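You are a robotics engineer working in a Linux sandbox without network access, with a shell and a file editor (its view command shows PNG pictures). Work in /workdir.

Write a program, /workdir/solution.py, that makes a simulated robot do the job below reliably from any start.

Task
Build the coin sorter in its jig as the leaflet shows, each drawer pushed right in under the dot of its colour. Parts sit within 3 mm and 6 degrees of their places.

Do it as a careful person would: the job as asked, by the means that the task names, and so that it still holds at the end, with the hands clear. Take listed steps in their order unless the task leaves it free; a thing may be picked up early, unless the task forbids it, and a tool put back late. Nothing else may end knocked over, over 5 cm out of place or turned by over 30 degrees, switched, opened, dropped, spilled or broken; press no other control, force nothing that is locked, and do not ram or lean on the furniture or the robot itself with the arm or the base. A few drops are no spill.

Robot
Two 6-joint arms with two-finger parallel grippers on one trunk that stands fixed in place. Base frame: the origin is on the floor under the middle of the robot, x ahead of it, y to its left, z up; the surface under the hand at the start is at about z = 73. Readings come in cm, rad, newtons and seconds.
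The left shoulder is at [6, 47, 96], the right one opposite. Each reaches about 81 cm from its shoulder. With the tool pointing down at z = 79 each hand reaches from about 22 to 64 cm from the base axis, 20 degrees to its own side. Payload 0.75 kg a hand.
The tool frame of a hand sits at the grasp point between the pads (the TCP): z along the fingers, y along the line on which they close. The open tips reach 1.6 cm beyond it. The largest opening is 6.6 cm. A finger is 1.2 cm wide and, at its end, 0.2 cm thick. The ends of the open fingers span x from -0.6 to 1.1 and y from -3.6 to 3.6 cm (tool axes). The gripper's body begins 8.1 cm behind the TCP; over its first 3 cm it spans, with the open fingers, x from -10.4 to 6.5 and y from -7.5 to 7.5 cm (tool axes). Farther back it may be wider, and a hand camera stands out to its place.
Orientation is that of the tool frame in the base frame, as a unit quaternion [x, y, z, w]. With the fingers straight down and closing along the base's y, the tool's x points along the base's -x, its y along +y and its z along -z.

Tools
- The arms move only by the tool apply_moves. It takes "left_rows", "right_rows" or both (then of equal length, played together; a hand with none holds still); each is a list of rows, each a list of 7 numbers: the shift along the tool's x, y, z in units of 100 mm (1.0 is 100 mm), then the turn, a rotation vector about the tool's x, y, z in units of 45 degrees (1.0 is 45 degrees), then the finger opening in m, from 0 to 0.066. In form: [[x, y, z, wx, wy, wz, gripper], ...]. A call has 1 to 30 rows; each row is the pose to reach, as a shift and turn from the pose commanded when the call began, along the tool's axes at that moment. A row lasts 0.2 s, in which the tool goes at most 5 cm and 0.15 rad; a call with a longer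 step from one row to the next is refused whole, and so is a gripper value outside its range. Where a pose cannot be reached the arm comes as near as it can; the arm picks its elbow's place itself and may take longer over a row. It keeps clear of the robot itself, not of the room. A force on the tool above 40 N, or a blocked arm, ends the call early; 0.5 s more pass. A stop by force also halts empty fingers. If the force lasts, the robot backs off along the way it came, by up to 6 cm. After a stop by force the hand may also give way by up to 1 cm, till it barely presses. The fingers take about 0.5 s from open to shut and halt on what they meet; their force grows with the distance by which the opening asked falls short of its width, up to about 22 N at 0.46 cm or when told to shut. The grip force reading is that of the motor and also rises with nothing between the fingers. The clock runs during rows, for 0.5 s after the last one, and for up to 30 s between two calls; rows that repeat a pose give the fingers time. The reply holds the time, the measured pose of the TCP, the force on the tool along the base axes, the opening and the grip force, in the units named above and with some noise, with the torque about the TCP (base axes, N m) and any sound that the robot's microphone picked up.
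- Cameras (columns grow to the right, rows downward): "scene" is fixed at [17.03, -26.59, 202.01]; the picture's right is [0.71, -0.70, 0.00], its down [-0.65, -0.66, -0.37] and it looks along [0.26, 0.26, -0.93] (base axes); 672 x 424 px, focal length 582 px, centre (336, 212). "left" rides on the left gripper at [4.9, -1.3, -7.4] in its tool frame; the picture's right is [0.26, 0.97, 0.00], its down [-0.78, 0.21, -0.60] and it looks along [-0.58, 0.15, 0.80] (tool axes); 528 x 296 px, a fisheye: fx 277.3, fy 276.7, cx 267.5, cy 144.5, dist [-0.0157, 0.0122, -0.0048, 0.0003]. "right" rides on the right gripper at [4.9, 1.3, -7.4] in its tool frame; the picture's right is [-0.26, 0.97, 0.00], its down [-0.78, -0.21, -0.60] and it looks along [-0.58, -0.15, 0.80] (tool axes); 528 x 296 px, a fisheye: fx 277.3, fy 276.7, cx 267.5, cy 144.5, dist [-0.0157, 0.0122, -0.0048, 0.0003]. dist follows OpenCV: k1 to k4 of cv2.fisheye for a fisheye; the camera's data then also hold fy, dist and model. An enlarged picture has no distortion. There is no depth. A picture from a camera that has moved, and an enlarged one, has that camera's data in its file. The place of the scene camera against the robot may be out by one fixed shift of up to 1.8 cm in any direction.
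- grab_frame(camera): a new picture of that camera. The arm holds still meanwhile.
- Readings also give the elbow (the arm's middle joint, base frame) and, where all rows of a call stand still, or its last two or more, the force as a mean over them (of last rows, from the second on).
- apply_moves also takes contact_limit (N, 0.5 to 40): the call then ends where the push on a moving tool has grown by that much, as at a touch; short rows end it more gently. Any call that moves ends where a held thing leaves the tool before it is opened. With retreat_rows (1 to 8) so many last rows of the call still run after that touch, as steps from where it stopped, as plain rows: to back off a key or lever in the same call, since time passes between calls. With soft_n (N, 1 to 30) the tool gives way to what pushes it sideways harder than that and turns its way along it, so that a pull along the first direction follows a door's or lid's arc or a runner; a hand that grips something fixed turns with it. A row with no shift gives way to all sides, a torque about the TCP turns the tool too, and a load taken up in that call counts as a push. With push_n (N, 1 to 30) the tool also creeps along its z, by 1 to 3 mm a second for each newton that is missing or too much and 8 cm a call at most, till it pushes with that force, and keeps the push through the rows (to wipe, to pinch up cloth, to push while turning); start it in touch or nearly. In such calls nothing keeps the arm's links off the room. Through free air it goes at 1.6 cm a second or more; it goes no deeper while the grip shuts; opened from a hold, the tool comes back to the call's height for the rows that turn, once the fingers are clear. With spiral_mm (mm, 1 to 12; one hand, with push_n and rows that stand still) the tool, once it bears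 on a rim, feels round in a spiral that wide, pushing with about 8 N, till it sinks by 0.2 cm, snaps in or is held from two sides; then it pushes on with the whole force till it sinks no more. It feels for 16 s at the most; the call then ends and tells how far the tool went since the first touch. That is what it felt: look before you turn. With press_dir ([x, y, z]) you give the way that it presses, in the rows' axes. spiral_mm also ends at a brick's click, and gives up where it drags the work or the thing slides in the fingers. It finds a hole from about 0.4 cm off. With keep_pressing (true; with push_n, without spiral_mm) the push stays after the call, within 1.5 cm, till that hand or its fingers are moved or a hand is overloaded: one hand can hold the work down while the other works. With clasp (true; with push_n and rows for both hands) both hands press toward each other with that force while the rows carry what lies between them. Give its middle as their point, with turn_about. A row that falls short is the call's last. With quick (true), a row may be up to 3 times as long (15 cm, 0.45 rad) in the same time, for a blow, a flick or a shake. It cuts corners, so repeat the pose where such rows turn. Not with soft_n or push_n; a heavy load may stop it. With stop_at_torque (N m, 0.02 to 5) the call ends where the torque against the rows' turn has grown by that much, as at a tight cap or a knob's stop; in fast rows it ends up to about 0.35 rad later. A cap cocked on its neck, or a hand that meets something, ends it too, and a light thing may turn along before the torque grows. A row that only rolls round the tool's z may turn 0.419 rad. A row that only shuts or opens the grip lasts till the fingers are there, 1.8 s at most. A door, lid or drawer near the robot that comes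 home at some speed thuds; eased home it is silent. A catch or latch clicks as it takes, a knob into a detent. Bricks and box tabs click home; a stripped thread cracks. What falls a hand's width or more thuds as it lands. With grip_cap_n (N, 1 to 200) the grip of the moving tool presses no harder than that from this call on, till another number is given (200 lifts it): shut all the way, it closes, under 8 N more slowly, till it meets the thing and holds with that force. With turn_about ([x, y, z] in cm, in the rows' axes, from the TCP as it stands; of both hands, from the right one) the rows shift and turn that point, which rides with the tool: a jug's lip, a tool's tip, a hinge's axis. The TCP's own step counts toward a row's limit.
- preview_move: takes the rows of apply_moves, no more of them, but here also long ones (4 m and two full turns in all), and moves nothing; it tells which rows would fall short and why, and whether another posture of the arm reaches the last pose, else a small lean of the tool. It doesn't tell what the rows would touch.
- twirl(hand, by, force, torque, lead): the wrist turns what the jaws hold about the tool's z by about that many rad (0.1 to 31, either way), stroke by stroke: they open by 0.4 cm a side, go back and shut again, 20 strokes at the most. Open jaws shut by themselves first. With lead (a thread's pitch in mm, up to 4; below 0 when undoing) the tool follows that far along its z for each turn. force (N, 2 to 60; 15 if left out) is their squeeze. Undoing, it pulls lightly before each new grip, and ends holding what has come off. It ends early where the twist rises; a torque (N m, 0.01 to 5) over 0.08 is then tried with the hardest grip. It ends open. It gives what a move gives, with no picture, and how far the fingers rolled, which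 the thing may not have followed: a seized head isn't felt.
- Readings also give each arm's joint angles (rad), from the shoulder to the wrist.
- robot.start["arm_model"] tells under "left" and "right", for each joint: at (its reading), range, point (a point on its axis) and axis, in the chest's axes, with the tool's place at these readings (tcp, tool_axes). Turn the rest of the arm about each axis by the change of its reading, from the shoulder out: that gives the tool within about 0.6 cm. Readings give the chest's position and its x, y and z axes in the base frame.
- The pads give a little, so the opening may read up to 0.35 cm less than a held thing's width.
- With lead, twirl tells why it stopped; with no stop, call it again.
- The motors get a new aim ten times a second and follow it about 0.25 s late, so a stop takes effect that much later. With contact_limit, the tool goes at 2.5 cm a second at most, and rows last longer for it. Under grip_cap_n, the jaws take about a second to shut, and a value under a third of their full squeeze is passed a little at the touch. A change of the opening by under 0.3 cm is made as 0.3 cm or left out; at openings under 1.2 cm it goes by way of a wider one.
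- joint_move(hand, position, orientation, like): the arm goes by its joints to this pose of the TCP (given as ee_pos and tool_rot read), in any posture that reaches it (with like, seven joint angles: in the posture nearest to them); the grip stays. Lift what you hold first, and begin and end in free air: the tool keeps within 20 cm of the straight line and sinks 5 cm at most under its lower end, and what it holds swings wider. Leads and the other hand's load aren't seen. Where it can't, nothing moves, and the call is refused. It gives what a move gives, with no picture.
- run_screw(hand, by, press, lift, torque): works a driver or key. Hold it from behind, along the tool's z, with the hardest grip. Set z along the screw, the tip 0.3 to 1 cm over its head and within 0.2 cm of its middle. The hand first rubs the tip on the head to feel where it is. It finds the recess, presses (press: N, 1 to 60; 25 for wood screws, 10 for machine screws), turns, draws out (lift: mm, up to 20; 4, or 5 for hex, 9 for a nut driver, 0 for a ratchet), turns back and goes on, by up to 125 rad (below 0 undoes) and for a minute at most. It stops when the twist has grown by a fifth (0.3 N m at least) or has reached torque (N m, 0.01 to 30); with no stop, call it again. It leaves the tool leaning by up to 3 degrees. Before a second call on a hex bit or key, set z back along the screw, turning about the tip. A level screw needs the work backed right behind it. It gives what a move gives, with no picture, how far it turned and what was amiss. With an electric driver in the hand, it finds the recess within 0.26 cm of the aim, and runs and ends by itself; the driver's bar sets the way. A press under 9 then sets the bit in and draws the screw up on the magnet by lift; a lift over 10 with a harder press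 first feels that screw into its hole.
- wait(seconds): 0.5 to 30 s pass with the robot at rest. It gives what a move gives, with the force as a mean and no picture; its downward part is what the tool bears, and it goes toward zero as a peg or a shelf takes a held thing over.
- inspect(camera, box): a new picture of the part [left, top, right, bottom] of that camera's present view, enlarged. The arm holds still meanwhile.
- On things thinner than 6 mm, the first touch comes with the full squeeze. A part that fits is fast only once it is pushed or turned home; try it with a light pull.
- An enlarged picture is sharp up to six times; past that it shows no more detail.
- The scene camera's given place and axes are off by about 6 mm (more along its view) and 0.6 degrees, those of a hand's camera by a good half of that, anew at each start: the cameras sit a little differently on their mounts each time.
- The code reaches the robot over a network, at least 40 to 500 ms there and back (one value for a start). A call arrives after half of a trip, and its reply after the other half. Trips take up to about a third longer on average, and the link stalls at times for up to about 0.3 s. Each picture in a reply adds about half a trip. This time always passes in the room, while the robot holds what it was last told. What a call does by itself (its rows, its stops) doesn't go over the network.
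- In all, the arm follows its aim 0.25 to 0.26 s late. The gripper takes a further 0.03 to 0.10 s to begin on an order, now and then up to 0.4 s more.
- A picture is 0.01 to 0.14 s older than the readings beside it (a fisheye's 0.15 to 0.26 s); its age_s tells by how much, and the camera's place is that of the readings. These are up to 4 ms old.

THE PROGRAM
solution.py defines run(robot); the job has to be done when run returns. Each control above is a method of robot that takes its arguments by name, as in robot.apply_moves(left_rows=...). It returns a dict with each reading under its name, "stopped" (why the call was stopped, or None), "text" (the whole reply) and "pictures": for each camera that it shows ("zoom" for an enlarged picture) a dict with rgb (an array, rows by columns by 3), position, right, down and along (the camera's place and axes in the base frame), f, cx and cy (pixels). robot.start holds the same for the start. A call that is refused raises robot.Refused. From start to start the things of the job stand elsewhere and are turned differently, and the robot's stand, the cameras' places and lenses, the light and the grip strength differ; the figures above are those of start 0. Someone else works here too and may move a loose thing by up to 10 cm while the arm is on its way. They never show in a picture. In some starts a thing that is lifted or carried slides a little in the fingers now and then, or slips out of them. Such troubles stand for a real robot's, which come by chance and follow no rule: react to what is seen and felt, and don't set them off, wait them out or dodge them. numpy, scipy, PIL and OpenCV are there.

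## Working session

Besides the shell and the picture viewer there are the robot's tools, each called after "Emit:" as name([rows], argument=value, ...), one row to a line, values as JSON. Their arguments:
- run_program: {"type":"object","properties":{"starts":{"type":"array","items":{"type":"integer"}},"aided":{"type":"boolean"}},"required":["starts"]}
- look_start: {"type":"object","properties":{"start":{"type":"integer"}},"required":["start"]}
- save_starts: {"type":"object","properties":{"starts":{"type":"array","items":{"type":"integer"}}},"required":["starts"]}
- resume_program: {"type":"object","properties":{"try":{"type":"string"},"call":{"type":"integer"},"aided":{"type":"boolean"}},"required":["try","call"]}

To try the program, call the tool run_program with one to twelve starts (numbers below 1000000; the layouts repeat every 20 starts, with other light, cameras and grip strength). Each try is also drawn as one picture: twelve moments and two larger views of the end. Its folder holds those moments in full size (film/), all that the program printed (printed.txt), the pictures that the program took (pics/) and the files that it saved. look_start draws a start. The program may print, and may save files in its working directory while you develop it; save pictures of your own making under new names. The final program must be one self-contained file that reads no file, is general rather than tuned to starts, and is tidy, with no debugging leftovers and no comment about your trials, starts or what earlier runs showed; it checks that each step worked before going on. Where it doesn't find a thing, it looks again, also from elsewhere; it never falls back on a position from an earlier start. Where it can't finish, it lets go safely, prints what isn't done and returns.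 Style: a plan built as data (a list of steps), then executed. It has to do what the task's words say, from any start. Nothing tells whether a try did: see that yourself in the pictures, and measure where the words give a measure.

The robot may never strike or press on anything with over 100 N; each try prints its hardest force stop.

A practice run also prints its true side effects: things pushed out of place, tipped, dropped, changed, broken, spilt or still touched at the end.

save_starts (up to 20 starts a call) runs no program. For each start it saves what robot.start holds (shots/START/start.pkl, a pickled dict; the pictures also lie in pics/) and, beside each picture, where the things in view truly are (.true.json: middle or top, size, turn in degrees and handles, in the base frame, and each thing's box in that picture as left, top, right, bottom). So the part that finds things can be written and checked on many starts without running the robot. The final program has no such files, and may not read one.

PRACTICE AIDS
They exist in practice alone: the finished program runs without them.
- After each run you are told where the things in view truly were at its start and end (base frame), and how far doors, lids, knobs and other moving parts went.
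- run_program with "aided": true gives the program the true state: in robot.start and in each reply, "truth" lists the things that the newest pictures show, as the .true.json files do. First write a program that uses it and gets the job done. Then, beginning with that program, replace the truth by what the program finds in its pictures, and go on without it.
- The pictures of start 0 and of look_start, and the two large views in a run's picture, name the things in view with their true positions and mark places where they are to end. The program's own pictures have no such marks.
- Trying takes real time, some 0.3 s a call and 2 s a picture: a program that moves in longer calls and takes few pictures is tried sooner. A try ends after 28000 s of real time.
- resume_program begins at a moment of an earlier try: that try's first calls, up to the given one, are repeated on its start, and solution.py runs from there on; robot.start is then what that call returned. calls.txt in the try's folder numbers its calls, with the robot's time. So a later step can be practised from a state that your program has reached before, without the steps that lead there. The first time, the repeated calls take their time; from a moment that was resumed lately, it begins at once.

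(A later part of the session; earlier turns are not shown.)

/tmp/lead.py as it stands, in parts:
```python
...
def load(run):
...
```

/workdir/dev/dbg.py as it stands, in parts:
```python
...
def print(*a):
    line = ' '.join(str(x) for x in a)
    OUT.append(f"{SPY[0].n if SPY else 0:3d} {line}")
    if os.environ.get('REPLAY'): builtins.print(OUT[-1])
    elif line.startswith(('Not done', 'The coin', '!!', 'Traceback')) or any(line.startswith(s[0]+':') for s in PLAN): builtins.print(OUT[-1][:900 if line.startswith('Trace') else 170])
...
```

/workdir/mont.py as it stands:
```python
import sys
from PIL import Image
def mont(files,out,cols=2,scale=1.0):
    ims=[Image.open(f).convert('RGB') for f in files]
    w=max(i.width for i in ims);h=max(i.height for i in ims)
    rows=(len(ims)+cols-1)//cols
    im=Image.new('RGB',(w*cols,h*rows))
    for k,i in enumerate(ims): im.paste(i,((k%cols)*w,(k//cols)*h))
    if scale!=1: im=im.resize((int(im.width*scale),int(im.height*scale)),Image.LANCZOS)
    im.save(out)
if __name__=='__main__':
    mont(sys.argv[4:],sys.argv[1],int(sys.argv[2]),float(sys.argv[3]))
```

```bash
cd /workdir; cat /tmp/s.sh; /tmp/s.sh 028_start49 "STEP set the chute" "NOTHING" | cut -c1-220 | head -40; echo ======; grep -n "" runs/028_start115/debug.txt | sed -n '/STEP stand wall 1/,/STEP push in the red/p' | grep -v "      \(hover\|touch\|swept\|upright\)" | cut -c1-230
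```

```text
#!/bin/sh
# s.sh RUN 'from-regex' 'to-regex'
sed -n "/$2/,/$3/p" /workdir/runs/$1/debug.txt | grep -v "overview\|^ *[0-9]* *    \(wall\|red\|yellow\|white\|chute\)" | sed -E 's/held \[.*\)\] \[[^]]*\] \[[^]]*\]/held/; s/ +/ /g' | cut -c1-170
135 STEP set the chute into the notches
139 take chute left 0 429 points, 81% 193 points, 89% [-0.2 -0.07 -0.09] [ 0.3 -0.17 -0.14] [v31]
146 set the chute into the notches: the left hand came down on something
161 SURVEY [('chute', '[11.07 18.55 -0. ] [ 0.22 -0.21 0.21]'), ('red drawer', '[ -7.51 -17.5 0.02] [-0.78 0.08 -0. ]'), ('yellow drawer', '[ 5.42 -21.98 0.04] [-0.21 0.0
165 take chute left 0 449 points, 82% 210 points, 90% [-0.11 -0.05 -0.07] [ 0.22 -0.14 -0.09] [v36]
170 set the chute into the notches: the left hand came down on something
184 SURVEY [('chute', '[11.07 18.55 -0. ] [ 0.22 -0.28 0.18]'), ('red drawer', '[ -7.51 -17.5 0.02] [-1. 0.06 -0.01]'), ('yellow drawer', '[ 5.44 -21.99 0.06] [-0.3 -0.1 
188 take chute left 0 428 points, 80% 208 points, 90% [-0.07 -0.03 -0.07] [ 0.22 -0.12 -0.09] [v41]
190 set the chute into the notches: the left hand came down on something
204 SURVEY [('chute', '[11.07 18.55 0. ] [ 0.2 -0.22 0.16]'), ('red drawer', '[ -7.51 -17.51 0.02] [-1.19 0.02 -0.01]'), ('yellow drawer', '[ 5.42 -21.99 0.06] [-0.43 -0.
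208 take chute left 0 437 points, 80% 204 points, 89% [-0.06 -0.02 -0.06] [ 0.21 -0.1 -0.04] [v46]
212 set the chute into the notches: the left hand came down on something
226 SURVEY [('chute', '[11.07 18.55 -0. ] [ 0.18 -0.25 0.16]'), ('red drawer', '[ -7.51 -17.52 0.02] [-1.25 0.07 -0.02]'), ('yellow drawer', '[ 5.41 -22. 0.07] [-0.53 -0.
230 take chute left 0 432 points, 81% 201 points, 90% [-0.06 -0.02 -0.06] [ 0.17 -0.09 -0.07] [v51]
237 set the chute into the notches: the left hand came down on something
241 Not done: set the chute into the notches; push in the red drawer; push in the yellow drawer; push in the white drawer; clear the hands
======
47: 17 STEP stand wall 1 in its slot
48: 21     wall 31 points, 69% 1094 0.6 [-1.86 16.    0.01] [   0.3    -0.17 -179.65]
49: 21 take wall left 1 659 points, 81% 220 points, 83% [-0.03  0.01 -0.02] [-0.07 -0.07  0.07] [v7]
50: 25 grip 0.4 [-0.05 -0.02  0.07] [ 0.13  0.1  -0.09]
51: 29 held [(683 points, 81%, 128 points, 90%)] [-0.05  0.02 -0.01] [-0.16 -0.11 -0.03] 47 points, 72% slid [ 0.08 -0.1  -0.03] [-0.5   1.24  0.04] at [-11.15   4.88   7.37] [  0.67   0.53 -90.56] [v8]
52: 34 taker 628 points, 93% 225 points, 85% [-0.02 -0.13  0.11] [-0.09 -0.03  0.28] 70 points, 83% [-0.3  -0.16 -0.36] [ 0.12 -0.69 -0.4 ] [v9]
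53: 37 grip 0.4 [0.04 0.01 0.15] [ 0.31  0.07 -0.06]
54: 46 held [(729 points, 85%, 127 points, 86%)] [ 0.12 -0.05  0.04] [ 0.2   0.04 -0.  ] 61 points, 74% slid [-0.2  -0.19 -0.36] [-0.38  0.62 -0.11] at [-0.78 -8.91  4.11] [-0.06  0.44 -0.54] [v10]
55: 49 held [(725 points, 84%, 117 points, 92%), (741 points, 78%, 247 points, 88%)] [ 0.07 -0.    0.03] [0.11 0.09 0.05] 167 points, 82% slid [0.04 0.08 0.18] [-0.26 -0.49 -0.23] at [-1.   -8.28  2.97] [15.66 -0.41 -0.42] [v11] [
61: 55       down [-0.15 -0.14  0.05] [ 0.23  0.29 -0.03] [ 2.9 -0.7  6.4]
62: 57 held [(567 points, 88%, 87 points, 76%), (642 points, 73%, 265 points, 90%)] [0.05 0.03 0.03] [ 0.06  0.26 -0.21] 108 points, 72% slid [0.06 0.12 0.11] [1.42 0.22 0.11] at [-1.11 -8.7   0.86] [ 1.62  0.72 -0.21] [v13] [v14]
63: 57 RESULT wall right 0 [-0.11  0.    0.16] [ 1.62  0.72 -0.21]
64: 61 CONFIRM wall [676 points, 84%] 92 points, 91% [ 0.2  -0.03  0.03] [0.17 0.31 0.2 ] [v15]
65: 61 STEP stand wall 2 in its slot
66: 65     wall 36 points, 90% 1554 0.56 [-1.98 20.23  0.01] [ 0.19 -0.02  0.48]
67: 65 take wall left 0 667 points, 85% 245 points, 86% [ 0.01 -0.02 -0.01] [0.08 0.   0.12] [v16]
68: 68 grip 0.42 [ 0.05 -0.06  0.06] [0.41 0.02 0.51]
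69: 72 held [(640 points, 79%, 130 points, 91%)] [-0.01  0.03  0.04] [0.01 0.07 0.  ] 48 points, 72% slid [ 0.28 -0.19 -0.03] [-0.57  1.29 -0.84] at [-11.13   4.94   7.4 ] [  0.83   1.28 -90.56] [v17]
70: 77 taker 632 points, 94% 222 points, 81% [-0.03 -0.11  0.04] [-0.27 -0.08  0.17] 70 points, 86% [-0.23 -0.16 -0.32] [-0.05 -0.68 -0.37] [v18]
71: 81 grip 0.4 [ 0.01 -0.08  0.09] [-0.38  0.25  0.02]
72: 90 held [(479 points, 86%, 14 points, 64%)] [ 0.08  0.03 -0.03] [ 0.04  0.08 -0.06] 51 points, 64% slid [-0.31 -0.13 -0.45] [-0.02  1.56  0.48] at [-1.05 -3.04  3.82] [ 0.28  1.51 -0.02] [v19]
73: 93 held [(379 points, 77%, 9 points, 100%), (815 points, 82%, 269 points, 82%)] [0.08 0.07 0.03] [ 0.05  0.05 -0.39] 124 points, 74% slid [0.04 0.02 0.29] [ 0.03 -0.49 -0.23] at [-0.98 -2.49  3.06] [16.1  -0.22 -0.63] [v20] [v
79: 99       down [-0.07 -0.01  0.14] [0.24 0.37 0.24] [ 2.5 -1.7  5.8]
80:100       down [0.01 0.09 0.08] [ 0.   -0.13  0.38] [-2.4 -2.7 13.3]
81:102 held [(276 points, 80%, 0 points, 0%), (693 points, 77%, 253 points, 88%)] [-0.09 -0.06  0.06] [0.15 0.64 0.12] 99 points, 76% slid [ 0.21 -0.06 -0.04] [-0.05 -0.14  0.14] at [-1.04 -2.98  0.75] [0.09 0.39 1.04] [v22] [v23]
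82:102 RESULT wall right 0 [-0.04 -0.08  0.05] [0.09 0.39 1.04]
83:106 CONFIRM wall [577 points, 84%] 81 points, 82% [ 0.3  -0.02 -0.  ] [0.14 0.18 0.37] [v24]
84:106 STEP stand wall 3 in its slot
85:110     wall 32 points, 82% 1344 0.53 [-2.11 24.42  0.01] [   0.01    0.17 -179.61]
86:110 take wall left 1 585 points, 82% 220 points, 80% [ 0.01 -0.03  0.01] [ 0.02  0.09 -0.02] [v25]
87:114 grip 0.42 [-0.1  -0.01 -0.03] [-0.16  0.03 -0.12]
88:118 held [(667 points, 84%, 124 points, 92%)] [-0.02 -0.03  0.03] [ 0.11 -0.03 -0.12] 49 points, 71% slid [ 0.31 -0.14 -0.04] [-0.78  1.26 -0.15] at [-11.2    4.81   7.19] [  0.92   1.69 -90.08] [v26]
89:123 taker 599 points, 92% 243 points, 86% [-0.06 -0.07  0.03] [-0.14 -0.06  0.16] 71 points, 83% [-0.29 -0.08 -0.36] [-0.29 -0.86 -0.13] [v27]
90:126 grip 0.4 [ 0.17 -0.04  0.08] [ 0.27  0.31 -0.19]
91:135 held [(515 points, 83%, 38 points, 97%)] [ 0.02 -0.05 -0.02] [0.09 0.19 0.11] 49 points, 61% slid [-0.19 -0.25 -0.4 ] [-0.55  1.   -0.02] at [-1.09  2.82  3.95] [-0.56  0.8   0.27] [v28]
92:138 held [(397 points, 77%, 32 points, 100%), (779 points, 80%, 332 points, 84%)] [ 0.02  0.   -0.01] [0.04 0.17 0.12] 131 points, 79% slid [0.14 0.09 0.29] [ 0.04 -1.25 -0.04] at [-0.84  3.12  2.91] [15.85 -0.83 -0.36] [v29] [
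97:144       down [-0.03 -0.16  0.07] [-0.38  0.27  0.09] [ 1.1 -3.3  6. ]
98:146 held [(333 points, 80%, 0 points, 0%), (661 points, 75%, 307 points, 88%)] [-0.   -0.02 -0.05] [0.13 0.18 0.15] 96 points, 79% slid [-0.02  0.15  0.07] [1.5  0.42 0.3 ] at [-1.08  2.88  0.79] [1.22 0.73 0.43] [v31] [v32]
99:146 RESULT wall right 0 [-0.08 -0.02  0.09] [1.22 0.73 0.43]
100:150 CONFIRM wall [628 points, 89%] 72 points, 78% [ 0.13 -0.04  0.01] [0.12 0.27 0.27] [v33]
101:150 STEP stand wall 4 in its slot
102:154     wall 51 points, 93% 2268 0.92 [-1.86 28.64 -0.01] [0.   0.04 0.22]
103:154 take wall left 0 444 points, 74% 174 points, 77% [ 0.01 -0.01 -0.02] [-0.02  0.13  0.07] [v34]
104:158 grip 0.4 [-0.14 -0.06  0.01] [ 0.12 -0.22 -0.33]
105:161 held [(705 points, 85%, 97 points, 67%)] [ 0.05  0.01 -0.04] [-0.02  0.06 -0.  ] 48 points, 65% slid [ 0.08 -0.07  0.1 ] [-0.49 -0.67 -0.38] at [-1.18  8.54  4.16] [ 0.1  -0.29 -0.66] [v35]
106:163 held [(531 points, 88%, 85 points, 65%)] [ 0.05 -0.02 -0.01] [-0.01  0.07 -0.04] 62 points, 81% slid [-0.1   0.04  0.01] [0.02 0.88 0.17] at [-1.14  8.14  2.83] [-16.34   0.6   -0.25] [v36]
111:168       down [0.07 0.25 0.12] [0.06 0.06 0.  ] [0.2 5.1 6. ]
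112:169       down [0.1  0.18 0.09] [ 0.17 -0.19  0.06] [-3.3  6.9 11.3]
113:170 held [(463 points, 87%, 56 points, 57%)] [-0.   -0.05 -0.02] [0.12 0.22 0.07] 49 points, 73% slid [-0.01 -0.11  0.02] [-1.03 -0.06  0.11] at [-0.97  8.74  0.78] [-0.7  -0.07  0.28] [v37]
114:170 RESULT wall left 0 [0.03 0.04 0.08] [-0.7  -0.07  0.28]
115:174 CONFIRM wall [724 points, 85%] 66 points, 88% [0.28 0.08 0.01] [0.11 0.44 0.59] [v38]
116:174 STEP set the chute into the notches
117:178     chute 140 points, 65% 23403 0.97 [11.03 18.54  0.01] [ 0.16 -0.16  0.16]
118:178 take chute left 8 454 points, 80% 193 points, 83% [-0.01 -0.02 -0.01] [-0.07 -0.16  0.06] [v39]
119:181 grip 3.93 [0.14 0.07 0.12] [-0.03  0.27 -0.2 ]
120:184 held [(473 points, 80%, 148 points, 90%)] [-0.03 -0.   -0.02] [-0.11 -0.07  0.05] 115 points, 49% slid [ 0.69 -0.17  0.33] [-3.33 -2.89  5.72] at [11.84 18.46  8.19] [-2.89 -3.69  6.16] [v40]
121:189 held [(320 points, 74%, 113 points, 92%), (647 points, 88%, 21 points, 25%)] [-0.   -0.07  0.05] [ 0.32  0.12 -0.05] 267 points, 76% slid [-0.04  0.17 -0.22] [3.06 0.37 0.5 ] at [-1.35  0.14 13.79] [ 3.85  0.47 -0.12] [v41
122:192 held [(345 points, 83%, 83 points, 73%), (743 points, 87%, 67 points, 50%)] [-0.02 -0.04 -0.03] [ 0.07  0.04 -0.15] 363 points, 78% slid [-0.04  0.06  0.05] [-0.1  -0.02 -0.23] at [-0.92  0.01 10.47] [-0.53 -0.34 -0.14] [v
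123:196       down [-0.38  0.12  1.52] [ 0.49  0.82 -0.53] [-6.3  4.1  1.7]
124:197       down [-0.35  0.01  1.4 ] [ 0.17  0.51 -0.73] [-3.8  4.2  2.8]
125:198       down [-0.37 -0.04  0.68] [ 0.05  0.91 -0.49] [-8.2  7.2  5.1]
126:199       down [-0.29 -0.17  0.63] [-0.47  0.71 -0.49] [-10.2   9.5   9.5]
127:200       down [-0.28 -0.2   0.62] [-0.47  0.71 -0.49] [-8.7  9.1 10.2]
128:202 held [(181 points, 62%, 66 points, 70%), (552 points, 79%, 96 points, 59%)] [0.01 0.26 0.02] [-0.3   0.19  0.36] 154 points, 62% slid [-0.   -0.62  0.23] [-3.07 -1.92 -0.51] at [-1.19 -0.46  6.94] [-3.95 -1.05 -0.37] [v45]
129:202 RESULT chute 0 [-0.19 -0.46  0.94] [-3.95 -1.05 -0.37]
130:205 held [(291 points, 74%, 85 points, 83%), (742 points, 85%, 85 points, 57%)] [-0.01 -0.05 -0.01] [ 0.05  0.1  -0.12] 258 points, 79% slid [0.14 0.27 0.19] [-0.74 -0.15  0.68] at [-1.25 -0.58  9.89] [-4.27 -0.89 -0.36] [v47]
131:210       down [-0.07 -0.07  2.22] [ 0.16 -0.16 -0.06] [-0.6  0.5  4.1]
132:211       down [-0.06 -0.07  1.68] [ 0.08 -0.28 -0.44] [ 2.6 -3.1  4.3]
133:212       down [ 0.01 -0.23  1.71] [-0.62 -0.38 -0.21] [ 1.2 -1.2  7.2]
134:214 held [(229 points, 76%, 91 points, 81%), (589 points, 79%, 86 points, 54%)] [-0.04  0.11 -0.02] [-0.46 -0.05 -0.03] 171 points, 62% slid [ 0.37 -0.33  0.08] [-2.28 -1.61  1.49] at [-0.64 -0.42  7.85] [-3.46 -2.13  1.38] [v
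135:214 RESULT chute 1 [ 0.36 -0.42  1.85] [-3.46 -2.13  1.38]
136:217 held [(324 points, 78%, 94 points, 83%), (714 points, 83%, 75 points, 53%)] [-0.02 -0.03 -0.03] [ 0.01  0.03 -0.06] 246 points, 77% slid [-0.18  0.1   0.17] [-0.48  0.52 -0.57] at [-0.74 -0.41 10.12] [-3.27 -1.86  0.55] [v
137:223       down [-0.18 -0.12  1.9 ] [-0.05  0.39 -0.15] [ 2.8 -1.7  3.5]
138:224       down [-0.09 -0.12  1.75] [-0.19  0.24 -0.07] [ 6.5 -4.6 -1.1]
139:225       down [-0.1  -0.24  1.3 ] [-0.62  0.66  0.28] [-5.   3.5  7.4]
140:226       down [-0.03 -0.46  1.35] [-1.36  0.46  0.29] [ 1.9 -1.8 10.1]
141:227 POOR LOOK 176 points, 54% 94 points, 87%
142:228 held [(190 points, 57%, 64 points, 52%), (537 points, 74%, 96 points, 60%)] [-0.06  0.44 -0.01] [-0.43  0.05  0.31] 77 points, 31% slid [-0.08 -0.22  0.05] [-3.15 -0.86 -0.3 ] at [-1.11 -0.1   7.49] [-5.01 -0.41  0.45]
143:228   wider -40 18 points, 4% slid [-0.75 -2.57  4.  ] [-37.8    8.11   1.27]
144:228   wider -32 59 points, 21% slid [ 0.96 -1.    0.24] [-10.01  -3.76   3.26]
145:228   wider -24 97 points, 34% slid [ 1.   -0.67  0.37] [-5.3  -3.99  3.12]
146:228   wider -16 84 points, 31% slid [ 1.43 -0.58  0.2 ] [-4.21 -2.92  6.44]
147:228   wider -8 77 points, 29% slid [ 1.21 -0.63  0.25] [-4.52 -3.43  4.68]
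148:228   wider 0 81 points, 31% slid [ 1.48 -0.57  0.2 ] [-4.21 -2.88  6.78]
149:228   wider 8 148 points, 53% slid [ 0.17 -0.92  0.15] [-3.36 -2.17  0.41]
150:228   wider 16 49 points, 14% slid [-0.58  0.73 -1.3 ] [ 4.76 -1.44 -3.64]
151:228   wider 24 39 points, 12% slid [ 1.2   3.55 -2.85] [38.68 -7.61  4.05]
152:228   wider 32 42 points, 13% slid [ 0.23  3.66 -2.42] [38.11 -4.96 -0.77]
153:228   wider 40 27 points, 9% slid [-0.62  5.82 -2.61] [48.3  -1.89 -2.86] [v53] [v54]
154:228 RESULT chute 2 [ 0.16 -0.8   1.6 ] [-5.21 -1.71  1.19]
155:231 held [(307 points, 75%, 111 points, 89%), (689 points, 81%, 83 points, 55%)] [-0.03 -0.12 -0.03] [ 0.06  0.05 -0.1 ] 292 points, 78% slid [-0.04  0.56  0.19] [-0.81  1.39  0.67] at [-0.8  -0.7   9.85] [-5.32 -0.11  1.37] [
156:231 set the chute into the notches: the left arm can't reach that far
157:235 held [(375 points, 86%, 139 points, 100%)] [ 0.07 -0.13  0.04] [-0.03  0.02 -0.14] 89 points, 64% slid [ 0.02  0.09 -0.12] [0.75 0.49 0.73] at [-0.93  4.09 13.69] [-5.26  0.35  2.3 ] [v57]
158:245 overview left 807 points, 78% 196 points, 96% [1.14 1.14 1.19] 207.4
159:247 overview left 646 points, 71% 219 points, 96% [1.19 1.19 1.22] 210.2
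160:251 overview right 663 points, 79% 197 points, 98% [1.12 1.09 1.07] 210.7
161:253 overview right 507 points, 79% 161 points, 93% [1.17 1.13 1.11] 208.9
162:253     chute 735 points, 74% 55598 0.92 [-10.9    4.38   0.05] [ 0.4   0.1  -0.51]
163:253     red drawer 510 points, 80% 16850 0.9 [ -7.52 -17.49   0.01] [-0.41 -0.11  0.07]
164:253     yellow drawer 258 points, 76% 4459 0.86 [  5.44 -21.99   0.03] [-0.16 -0.15  0.13]
165:253     white drawer 391 points, 64% 16037 0.96 [ -7.51 -26.55   0.04] [-0.28 -0.4  -0.17]
166:253 SURVEY [('chute', '[-10.9    4.38   0.05] [ 0.4   0.1  -0.51]'), ('red drawer', '[ -7.52 -17.49   0.01] [-0.41 -0.11  0.07]'), ('yellow drawer', '[  5.44 -21.99   0.03] [-0.16 -0.15  0.13]'), ('white drawer', '[ -7.51 -26.
167:257     chute 93 points, 52% 17536 0.83 [-11.17   4.36   0.04] [ 0.19  0.02 -2.17]
168:257 take chute left 2 428 points, 79% 141 points, 85% [-0.02 -0.02 -0.02] [-0.01 -0.   -0.04] [v62]
169:260 grip 3.86 [ 0.12 -0.01  0.13] [ 0.04 -0.08 -0.15]
170:263 held [(244 points, 81%, 54 points, 95%)] [-0.05 -0.02  0.02] [ 0.28 -0.05 -0.03] 89 points, 45% slid [-1.09  0.09 -0.32] [ 1.18  1.92 -4.51] at [-12.33   4.6    7.3 ] [ 2.05  2.18 -6.74] [v63]
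171:268 held [(263 points, 69%, 109 points, 84%), (601 points, 84%, 22 points, 28%)] [-0.03  0.   -0.03] [-0.12 -0.11 -0.01] 164 points, 47% slid [0.08 0.06 0.15] [-0.52 -2.44 -0.13] at [-0.74  0.28 14.37] [-0.55 -2.78  0.26] [v64
172:271 held [(309 points, 77%, 92 points, 82%), (704 points, 83%, 77 points, 55%)] [ 0.01 -0.02 -0.02] [ 0.03  0.04 -0.07] 328 points, 80% slid [ 1.01 -0.18  0.16] [-1.2   0.24  6.44] at [ 0.2  -0.25 10.43] [-1.08  0.34  6.3 ] [v
173:275       down [-0.09  0.1   1.83] [ 0.17  0.49 -0.05] [-11.4   7.1   4.6]
174:276       down [-0.12 -0.07  1.86] [-0.29  0.6  -0.02] [0.1 1.3 6.6]
175:277       down [-0.06 -0.32  1.89] [-0.89  0.41  0.17] [-2.2  2.  11. ]
176:279 held [(162 points, 64%, 55 points, 58%), (579 points, 75%, 92 points, 56%)] [-0.03  0.25 -0.05] [-0.64  0.02  0.37] 113 points, 38% slid [ 0.37 -0.49  0.47] [-5.68 -2.23  1.37] at [-0.66 -0.49  8.39] [-7.28 -1.85  2.09]
177:279   wider -40 29 points, 7% slid [-1.73 -2.63  4.66] [-39.97  -2.01  -8.25]
178:279   wider -32 39 points, 12% slid [-1.24 -2.02  0.79] [-23.89  -5.48  -9.43]
179:279   wider -24 191 points, 65% slid [ 0.36 -0.85  0.54] [-5.54 -2.39  1.51]
180:279   wider -16 189 points, 65% slid [ 0.36 -0.85  0.54] [-5.54 -2.39  1.5 ]
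181:279   wider -8 165 points, 56% slid [ 0.39 -0.84  0.56] [-5.45 -2.98  1.08]
182:279   wider 0 186 points, 64% slid [ 0.36 -0.85  0.54] [-5.53 -2.35  1.53]
183:279   wider 8 144 points, 45% slid [ 0.57 -0.74  0.72] [-5.21 -6.95 -0.22]
184:279   wider 16 48 points, 16% slid [-1.78  1.57 -2.03] [ 8.02  0.75 -8.5 ]
185:279   wider 24 36 points, 10% slid [ 1.21  2.87 -1.93] [26.98 -4.17  6.87]
186:279   wider 32 39 points, 10% slid [ 2.    3.62 -1.91] [31.87 -6.87 10.46]
187:279   wider 40 46 points, 13% slid [-0.24  5.74 -2.23] [44.83 -6.13 -6.06] [v68] [v69]
188:279 RESULT chute 0 [ 0.34 -0.85  2.47] [-7.13 -2.    2.23]
189:282 held [(271 points, 76%, 92 points, 87%), (671 points, 81%, 88 points, 58%)] [ 0.01 -0.1  -0.04] [ 0.08  0.05 -0.08] 248 points, 79% slid [0.01 0.3  0.18] [-0.95  0.19  0.13] at [-0.77 -0.8   9.56] [-7.2  -1.17  1.89] [v70]
190:288       down [-0.15  0.09  1.98] [0.23 0.7  0.27] [-13.1  10.6   2.9]
191:289       down [-0.03 -0.08  1.94] [-0.16  0.45  0.31] [-4.8  5.2  5.9]
192:290       down [ 0.01 -0.33  1.97] [-0.9   0.41  0.62] [ 6.  -5.1 10.7]
193:292 held [(199 points, 65%, 62 points, 52%), (548 points, 71%, 99 points, 60%)] [ 0.05  0.27 -0.01] [-0.41  0.15  0.2 ] 106 points, 39% slid [ 0.07 -0.52  0.33] [-6.2  -0.57  0.56] at [-0.82 -0.42  8.39] [-7.63 -0.09  1.55]
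194:292   wider -40 48 points, 10% slid [-0.98 -2.19  4.89] [-43.84  -6.06  -7.01]
195:292   wider -32 33 points, 7% slid [ 0.18 -1.84  0.77] [-20.15 -10.8   -5.42]
196:292   wider -24 117 points, 43% slid [ 0.95 -0.61  0.49] [-6.82 -0.25  5.82]
197:292   wider -16 118 points, 43% slid [ 0.91 -0.61  0.49] [-6.78 -0.21  5.6 ]
198:292   wider -8 115 points, 41% slid [ 0.93 -0.61  0.49] [-6.8  -0.24  5.72]
199:292   wider 0 118 points, 42% slid [ 0.93 -0.61  0.49] [-6.81 -0.24  5.73]
200:292   wider 8 79 points, 26% slid [ 0.9  -0.6   0.57] [-3.23 -1.39  5.54]
201:292   wider 16 49 points, 15% slid [-1.17  1.31 -1.34] [16.03 -4.37 -8.8 ]
202:292   wider 24 34 points, 10% slid [ 2.1   2.94 -2.08] [25.87 -3.66 12.96]
203:292   wider 32 33 points, 10% slid [ 2.64  3.73 -1.78] [ 33.65 -12.84  10.23]
204:292   wider 40 22 points, 8% slid [ 0.61  5.64 -3.1 ] [ 47.97 -15.32  -5.66] [v72] [v73]
205:292 RESULT chute 1 [ 0.18 -0.42  2.39] [-7.63 -0.09  1.55]
206:295 held [(282 points, 85%, 111 points, 87%), (665 points, 80%, 94 points, 60%)] [ 0.   -0.12 -0.03] [ 0.1   0.07 -0.11] 362 points, 80% slid [ 0.04 -0.04  0.31] [-0.52 -0.1   0.1 ] at [-0.86 -0.72  9.97] [-7.54  0.38  1.61] [
207:295 set the chute into the notches: the left arm can't reach that far
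208:299 held [(307 points, 83%, 147 points, 99%)] [ 0.07 -0.15  0.05] [ 0.16 -0.06 -0.1 ] 106 points, 75% slid [-0.01  0.04 -0.11] [-0.07  0.04 -0.07] at [-0.98  4.16 13.91] [-7.81  0.27  1.53] [v76]
209:309 overview left 819 points, 78% 195 points, 98% [1.09 1.12 1.15] 209.6
210:311 overview left 680 points, 74% 201 points, 96% [1.12 1.12 1.16] 210.2
211:315 overview right 635 points, 77% 200 points, 99% [1.1  1.06 1.05] 210.9
212:317 overview right 487 points, 78% 171 points, 94% [1.02 1.   0.97] 210.4
213:317     chute 704 points, 74% 53995 0.91 [-11.08   6.08   0.06] [0.33 0.12 0.42]
214:317     red drawer 490 points, 78% 16793 0.89 [ -7.52 -17.48   0.01] [-0.42 -0.15  0.11]
215:317     yellow drawer 269 points, 77% 4443 0.85 [  5.46 -22.     0.03] [-0.24 -0.24 -0.06]
216:317     white drawer 392 points, 62% 16126 0.96 [ -7.5  -26.54   0.05] [-0.38 -0.47 -0.15]
217:317 SURVEY [('chute', '[-11.08   6.08   0.06] [0.33 0.12 0.42]'), ('red drawer', '[ -7.52 -17.48   0.01] [-0.42 -0.15  0.11]'), ('yellow drawer', '[  5.46 -22.     0.03] [-0.24 -0.24 -0.06]'), ('white drawer', '[ -7.5  -26.54 
218:321     chute 117 points, 64% 18098 0.87 [-11.12   6.13   0.04] [ 0.18 -0.    0.23]
219:321 take chute left 2 408 points, 76% 133 points, 77% [-0.03  0.01 -0.02] [-0.   -0.05 -0.05] [v81]
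220:324 grip 3.91 [0.11 0.14 0.1 ] [-0.4  0.  -0.4]
221:327 held [(227 points, 85%, 95 points, 93%)] [-0.05 -0.    0.  ] [ 0.01 -0.03 -0.04] 136 points, 64% slid [ 0.16 -0.25  0.21] [-3.24 -0.2   0.6 ] at [-10.9    5.81   8.04] [-3.01 -0.03  0.82] [v82]
222:332 held [(310 points, 76%, 98 points, 90%), (621 points, 85%, 20 points, 25%)] [-0.01  0.    0.  ] [-0.05 -0.09  0.02] 264 points, 77% slid [ 0.08  0.14 -0.18] [ 2.85  0.08 -0.13] at [-0.81  0.45 13.72] [3.04 0.27 0.15] [v83]
223:335 held [(341 points, 79%, 86 points, 83%), (700 points, 83%, 59 points, 53%)] [ 0.03 -0.03 -0.04] [-0.02  0.01 -0.14] 402 points, 85% slid [-0.1  0.   0. ] [0.06 0.22 0.25] at [-1.05 -0.12 10.36] [0.16 0.04 0.17] [v85] [v86]
224:340       down [-0.11 -0.03  1.88] [-0.06  0.37  0.04] [-4.1  4.2  5.7]
225:341       down [-0.05 -0.02  1.89] [-0.42  0.52  0.32] [-1.1  0.3  7.4]
226:342       down [ 0.06 -0.28  1.92] [-1.05  0.29  0.44] [-10.    6.8  10.1]
227:344 held [(185 points, 60%, 76 points, 72%), (587 points, 76%, 72 points, 49%)] [ 0.03  0.17 -0.02] [-0.49  0.07  0.15] 154 points, 50% slid [ 0.25 -0.62  0.5 ] [-5.1  -3.1   0.08] at [-0.63 -0.66  8.49] [-6.64 -2.77  0.9 ] [v
228:344 RESULT chute 0 [ 0.37 -0.66  2.49] [-6.64 -2.77  0.9 ]
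229:347 held [(281 points, 81%, 92 points, 86%), (683 points, 82%, 78 points, 55%)] [ 0.01 -0.07 -0.05] [ 0.04  0.04 -0.15] 238 points, 76% slid [0.06 0.1  0.21] [-0.9   0.5   1.53] at [-0.74 -0.67  9.29] [-6.64 -1.63  2.19] [v89]
230:353       down [-0.08 -0.    2.03] [-0.08  0.56 -0.  ] [-4.5  4.5  6.4]
231:354       down [-0.01 -0.23  2.03] [-0.72  0.48  0.42] [ 8.9 -5.8  9. ]
232:355       down [ 0.08 -0.45  2.06] [-1.41  0.17  0.59] [ 1.6 -0.9 12.4]
233:357 held [(223 points, 69%, 64 points, 55%), (560 points, 73%, 79 points, 52%)] [ 0.01  0.25 -0.02] [-0.33  0.07 -0.03] 120 points, 41% slid [ 0.29 -0.67  0.3 ] [-5.66 -2.71  0.08] at [-0.6  -0.73  8.44] [-7.47 -2.53  0.86]
234:357   wider -40 41 points, 8% slid [-0.49 -2.13  4.87] [-43.91  -5.06  -3.31]
235:357   wider -32 60 points, 15% slid [ 0.67 -1.51  0.42] [-14.85 -11.49  -2.8 ]
236:357   wider -24 114 points, 39% slid [ 0.36 -0.68  0.31] [-5.93 -3.55  0.26]
237:357   wider -16 150 points, 49% slid [ 0.2  -0.76  0.35] [-4.94 -1.27  1.36]
238:357   wider -8 160 points, 52% slid [ 0.17 -0.82  0.29] [-5.45 -0.54  1.87]
239:357   wider 0 142 points, 47% slid [ 0.23 -0.71  0.37] [-5.04 -2.15  0.83]
240:357   wider 8 169 points, 54% slid [ 0.2  -0.81  0.31] [-5.39 -1.23  1.89]
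241:357   wider 16 43 points, 14% slid [-1.48  1.44 -1.63] [13.8  -2.3  -8.84]
242:357   wider 24 51 points, 16% slid [-0.21  1.64 -1.35] [17.31 -4.29 -2.46]
243:357   wider 32 27 points, 9% slid [ 3.42  3.88 -2.27] [ 34.05 -20.44  10.67]
244:357   wider 40 26 points, 8% slid [ 0.53  4.68 -2.84] [43.95 -6.58  1.3 ] [v91] [v92]
245:357 RESULT chute 1 [ 0.4  -0.73  2.44] [-7.47 -2.53  0.86]
246:360 held [(248 points, 66%, 74 points, 61%), (622 points, 74%, 80 points, 59%)] [ 0.09  0.15 -0.04] [-0.58  0.25 -0.09] 136 points, 41% slid [-0.12  0.03  0.11] [ 0.05 -0.22 -0.12] at [-0.63 -0.59  9.22] [-7.11 -1.88  1.09]
247:360   wider -40 29 points, 8% slid [-1.39 -1.72  5.43] [-45.26  -3.34  -7.24]
248:360   wider -32 60 points, 12% slid [-0.1  -1.5   0.74] [-17.25 -22.23 -14.01]
249:360   wider -24 67 points, 18% slid [-0.99 -0.45 -0.15] [ -8.66  -9.13 -10.87]
250:360   wider -16 208 points, 60% slid [-0.29 -0.12  0.09] [0.38 2.65 1.69]
251:360   wider -8 133 points, 40% slid [-0.02  0.05  0.11] [0.01 0.1  0.75]
252:360   wider 0 143 points, 43% slid [-0.14  0.04  0.13] [ 0.18 -0.22 -0.27]
253:360   wider 8 132 points, 41% slid [-0.13  0.03  0.11] [ 0.02 -0.17 -0.11]
254:360   wider 16 53 points, 16% slid [ 1.21  1.18 -1.51] [15.92 -2.48  8.47]
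255:360   wider 24 42 points, 13% slid [-0.52  2.93 -1.81] [22.29 -1.81 -3.43]
256:360   wider 32 49 points, 15% slid [ 1.57  4.13 -2.7 ] [34.36 -6.98  7.3 ]
257:360   wider 40 38 points, 12% slid [ 1.76  4.66 -2.32] [40.95 -9.59  7.  ] [v93] [v94]
258:360 set the chute into the notches: the left arm can't reach that far
259:364 held [(351 points, 83%, 144 points, 97%)] [-0.   -0.14  0.04] [ 0.04 -0.06 -0.12] 87 points, 64% slid [0.12 0.3  0.03] [-0.98 -1.07 -0.41] at [-0.99  4.09 13.22] [-7.85 -0.8   2.33] [v95]
260:376 overview left 843 points, 80% 215 points, 97% [1.08 1.1  1.14] 209.1
261:378 overview left 659 points, 72% 223 points, 98% [1.03 1.03 1.07] 208.1
262:382 overview right 657 points, 79% 199 points, 98% [1.1  1.07 1.05] 210.2
263:384 overview right 471 points, 73% 161 points, 91% [1.08 1.06 1.03] 210.9
264:384     chute 732 points, 76% 55281 0.92 [-11.03   4.65   0.06] [0.37 0.11 0.4 ]
265:384     red drawer 503 points, 79% 16859 0.9 [ -7.51 -17.48   0.  ] [-0.49 -0.16  0.08]
266:384     yellow drawer 271 points, 79% 4459 0.86 [  5.48 -21.99   0.04] [-0.29 -0.25 -0.03]
267:384     white drawer 408 points, 67% 16065 0.96 [ -7.5  -26.54   0.06] [-0.54 -0.54 -0.14]
268:384 SURVEY [('chute', '[-11.03   4.65   0.06] [0.37 0.11 0.4 ]'), ('red drawer', '[ -7.51 -17.48   0.  ] [-0.49 -0.16  0.08]'), ('yellow drawer', '[  5.48 -21.99   0.04] [-0.29 -0.25 -0.03]'), ('white drawer', '[ -7.5  -26.54 
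269:388     chute 99 points, 58% 17445 0.87 [-11.07   4.69   0.05] [0.19 0.07 0.15]
270:388 take chute left 2 406 points, 78% 138 points, 84% [-0.04 -0.03 -0.02] [ 0.03  0.   -0.07] [v100]
271:391 grip 3.89 [-0.02  0.07  0.12] [ 0.2  -0.23  0.11]
272:394 held [(219 points, 78%, 63 points, 97%)] [-0.03 -0.01  0.03] [-0.06 -0.03 -0.06] 114 points, 60% slid [-0.34 -0.11 -0.16] [-0.5 -0.  -1.7] at [-11.55   4.62   7.75] [-0.31 -0.06 -1.89] [v101]
273:399 held [(286 points, 73%, 96 points, 85%), (589 points, 81%, 18 points, 21%)] [-0.03 -0.05  0.01] [ 0.09 -0.1   0.02] 258 points, 79% slid [ 0.46 -0.03  0.14] [0.22 0.05 2.32] at [-0.37  0.13 14.1 ] [0.27 0.09 2.63] [v102] [
274:402 held [(332 points, 80%, 86 points, 87%), (682 points, 79%, 76 points, 55%)] [ 0.03 -0.02  0.04] [-0.09  0.03 -0.04] 365 points, 86% slid [-0.12 -0.01 -0.14] [ 0.07 -0.06 -0.14] at [-1.11 -0.11 10.34] [-0.1  -0.05 -0.16] [v
275:405       down [-0.07  0.1   1.82] [-0.11  0.39  0.21] [-12.9   8.7   4.8]
276:406       down [-0.1  -0.07  1.8 ] [-0.1   0.23 -0.08] [-10.1   8.4   6.2]
277:407       down [ 0.01 -0.39  1.87] [-1.19  0.04  0.29] [ 1.7 -1.5 10.5]
278:409 held [(176 points, 65%, 53 points, 54%), (515 points, 70%, 91 points, 56%)] [-0.03  0.23 -0.06] [-0.51 -0.05  0.22] 141 points, 48% slid [ 0.45 -0.68  0.71] [-4.36 -4.37  0.46] at [-0.56 -0.75  8.53] [-6.01 -4.42  1.11] [v
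279:409 RESULT chute 0 [ 0.44 -0.75  2.53] [-6.01 -4.42  1.11]
280:412 held [(287 points, 81%, 84 points, 82%), (642 points, 77%, 82 points, 59%)] [ 0.   -0.1  -0.06] [ 0.08  0.04 -0.11] 240 points, 79% slid [-0.07  0.21  0.07] [-1.29  2.01  1.6 ] at [-0.57 -0.68  9.38] [-6.33 -2.25  2.28] [v
281:415       down [-0.    0.08  1.65] [0.43 0.07 0.09] [-5.2  3.7  1. ]
282:416       down [-0.01  0.13  1.11] [ 0.51  0.06 -0.08] [-0.6  1.   2.5]
283:417       down [0.06 0.12 0.22] [ 0.46 -0.02 -0.01] [ 2.  -0.9  1.6]
284:418       down [ 0.01 -0.09  0.16] [-0.24 -0.18 -0.28] [ 2.9 -1.1  2.3]
285:419       down [ 0.03 -0.09  0.12] [-0.34 -0.07  0.13] [ 16.3 -11.3  -1.3]
286:421 held [(235 points, 82%, 89 points, 85%), (573 points, 83%, 104 points, 62%)] [ 0.05 -0.08 -0.  ] [ 0.06  0.01 -0.13] 223 points, 79% slid [-0.14  0.06 -0.1 ] [ 0.4   0.22 -0.73] at [-1.06 -0.04  6.07] [ 0.06  0.12 -0.64] [
287:421 RESULT chute 1 [-0.06 -0.04  0.07] [ 0.06  0.12 -0.64]
288:426 CONFIRM chute [480 points, 86%, 653 points, 80%] 200 points, 88% [-0.03  0.    0.04] [ 0.14  0.32 -0.18] [v112] [v113]
289:426 STEP push in the red drawer
```

View /workdir/runs/028_start115/film.png

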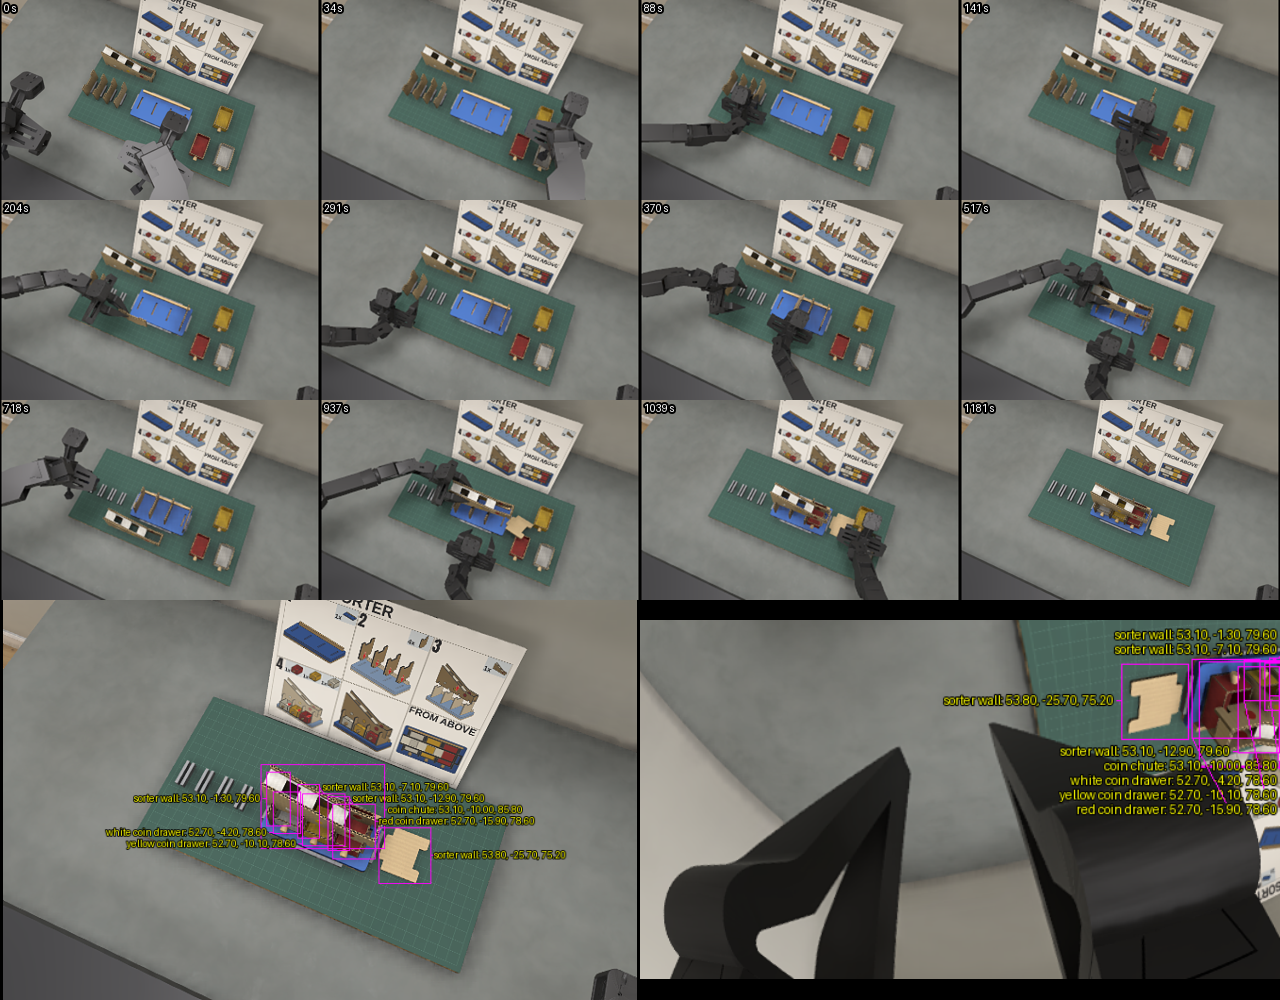

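```bash
cd /workdir/runs/028_start115; python3 /workdir/mont.py /tmp/m.png 2 1.0 v043.jpg v044.jpg v045.jpg v046.jpg v049.jpg v050.jpg; python3 -c "
from PIL import Image; print(Image.open('/tmp/m.png').size, Image.open('v044.jpg').size)"
```

```text
(1056, 1584) (528, 528)
```

View /tmp/m.png

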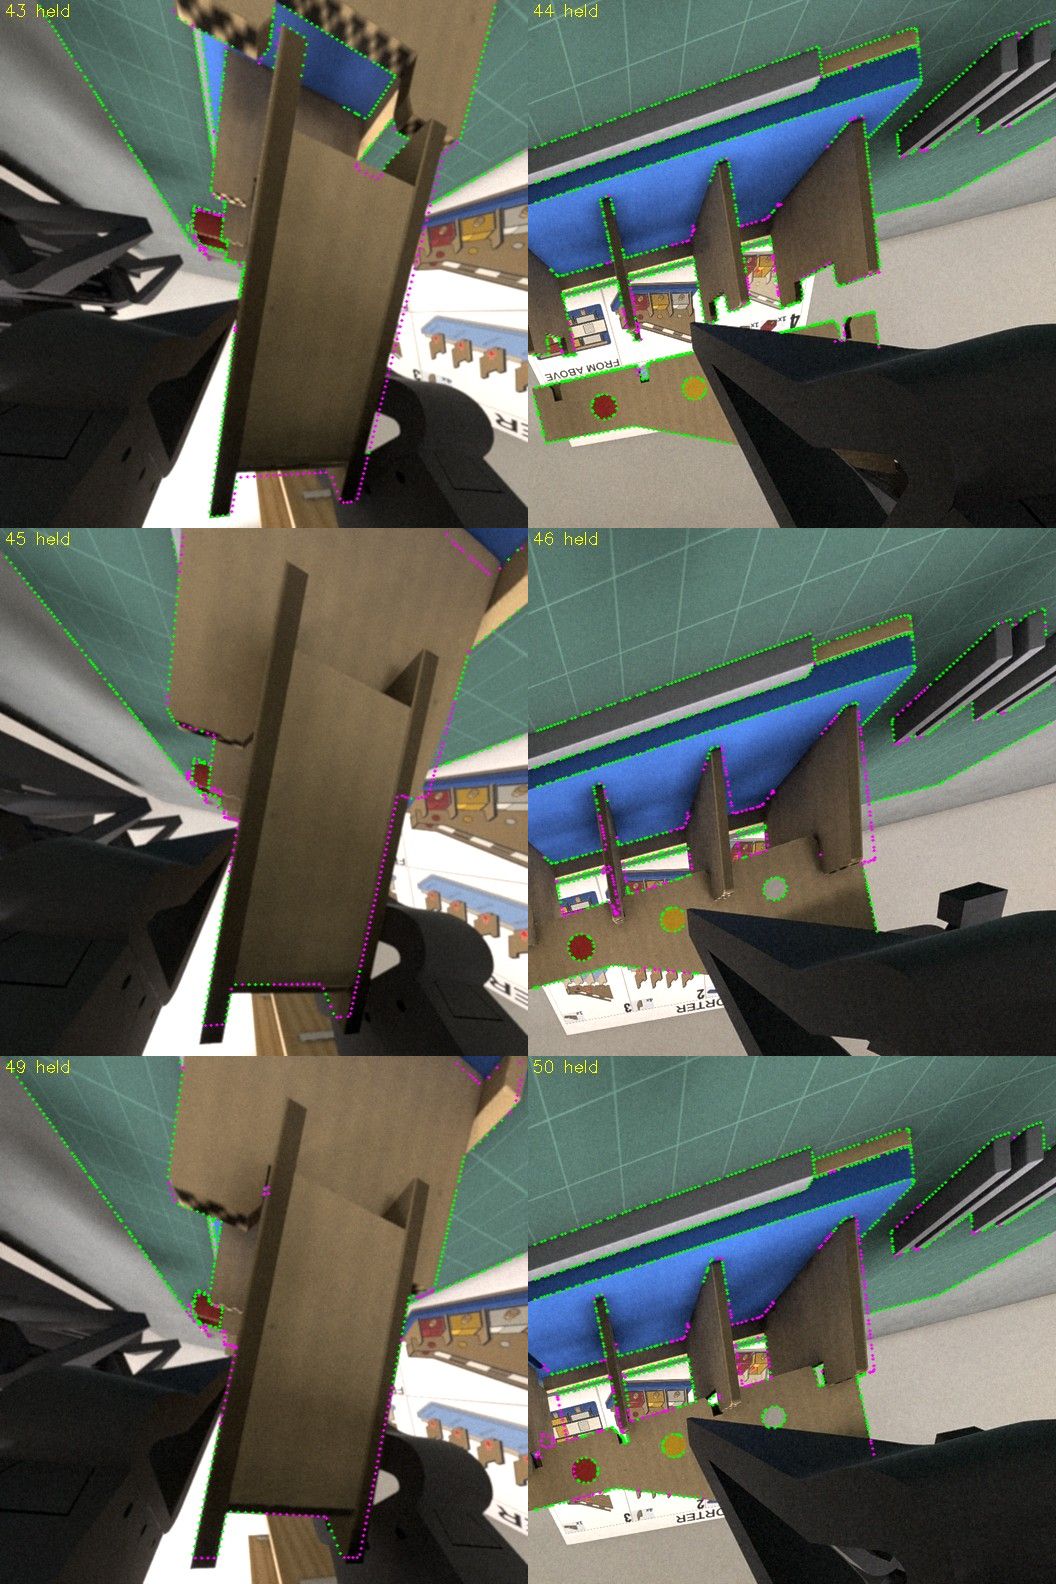

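```bash
cd /workdir/runs/028_start115; python3 /workdir/mont.py /tmp/m.png 2 1.3 v048.jpg v060.jpg v066.jpg v067.jpg; sed -n '116,132p' debug.txt | cut -c1-260 | grep -v held; python3 - <<'E'
import pickle, numpy as np
np.set_printoptions(precision=3, suppress=True, linewidth=200)
start, log = pickle.load(open('log.pkl','rb'))
for i in range(189,204):
    n,kw,o=log[i]
    print(i+1,n,len(kw.get('left_rows',[])), np.array(o.get('left_ee_pos',[0])), np.array(o.get('left_joint angles',[0])), o.get('left_wrist_force'))
E
```

```text
174 STEP set the chute into the notches
178     chute 140 points, 65% 23403 0.97 [11.03 18.54  0.01] [ 0.16 -0.16  0.16]
178 take chute left 8 454 points, 80% 193 points, 83% [-0.01 -0.02 -0.01] [-0.07 -0.16  0.06] [v39]
181 grip 3.93 [0.14 0.07 0.12] [-0.03  0.27 -0.2 ]
196       down [-0.38  0.12  1.52] [ 0.49  0.82 -0.53] [-6.3  4.1  1.7]
197       down [-0.35  0.01  1.4 ] [ 0.17  0.51 -0.73] [-3.8  4.2  2.8]
198       down [-0.37 -0.04  0.68] [ 0.05  0.91 -0.49] [-8.2  7.2  5.1]
199       down [-0.29 -0.17  0.63] [-0.47  0.71 -0.49] [-10.2   9.5   9.5]
200       down [-0.28 -0.2   0.62] [-0.47  0.71 -0.49] [-8.7  9.1 10.2]
202 RESULT chute 0 [-0.19 -0.46  0.94] [-3.95 -1.05 -0.37]
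210       down [-0.07 -0.07  2.22] [ 0.16 -0.16 -0.06] [-0.6  0.5  4.1]
211       down [-0.06 -0.07  1.68] [ 0.08 -0.28 -0.44] [ 2.6 -3.1  4.3]
190 apply_moves 5 [52.58 -5.02 90.68] [ 0.66   0.96   0.     0.859  1.056  0.812 -1.471] [2.5, -2.4, 3.0]
191 inspect 0 [0] [0] None
192 inspect 0 [0] [0] None
193 apply_moves 2 [52.33 -5.04 89.03] [ 0.661  0.983  0.     0.86   1.056  0.806 -1.477] [-7.9, 7.4, 1.6]
194 apply_moves 2 [52.63 -5.08 89.39] [ 0.661  0.976  0.     0.867  1.066  0.787 -1.484] [2.0, -1.5, -4.2]
195 apply_moves 2 [52.52 -5.06 89.36] [ 0.661  0.976  0.     0.867  1.059  0.794 -1.487] [-12.2, 9.0, 1.0]
196 apply_moves 4 [52.25 -4.99 87.84] [ 0.661  1.     0.     0.866  1.075  0.805 -1.501] [-6.3, 4.1, 1.7]
197 apply_moves 4 [52.26 -5.08 87.69] [ 0.661  1.005  0.     0.866  1.086  0.801 -1.518] [-3.8, 4.2, 2.8]
198 apply_moves 4 [52.25 -5.12 86.97] [ 0.661  1.019  0.     0.866  1.101  0.794 -1.527] [-8.2, 7.2, 5.1]
199 apply_moves 4 [52.31 -5.21 86.88] [ 0.661  1.023  0.     0.866  1.115  0.791 -1.543] [-10.2, 9.5, 9.5]
200 apply_moves 4 [52.32 -5.24 86.87] [ 0.661  1.023  0.     0.864  1.117  0.791 -1.545] [-8.7, 9.1, 10.2]
201 inspect 0 [0] [0] None
202 inspect 0 [0] [0] None
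203 apply_moves 7 [52.26 -5.33 89.68] [ 0.663  0.984  0.     0.843  1.061  0.822 -1.463] [-1.4, 0.5, -4.4]
204 inspect 0 [0] [0] None
```

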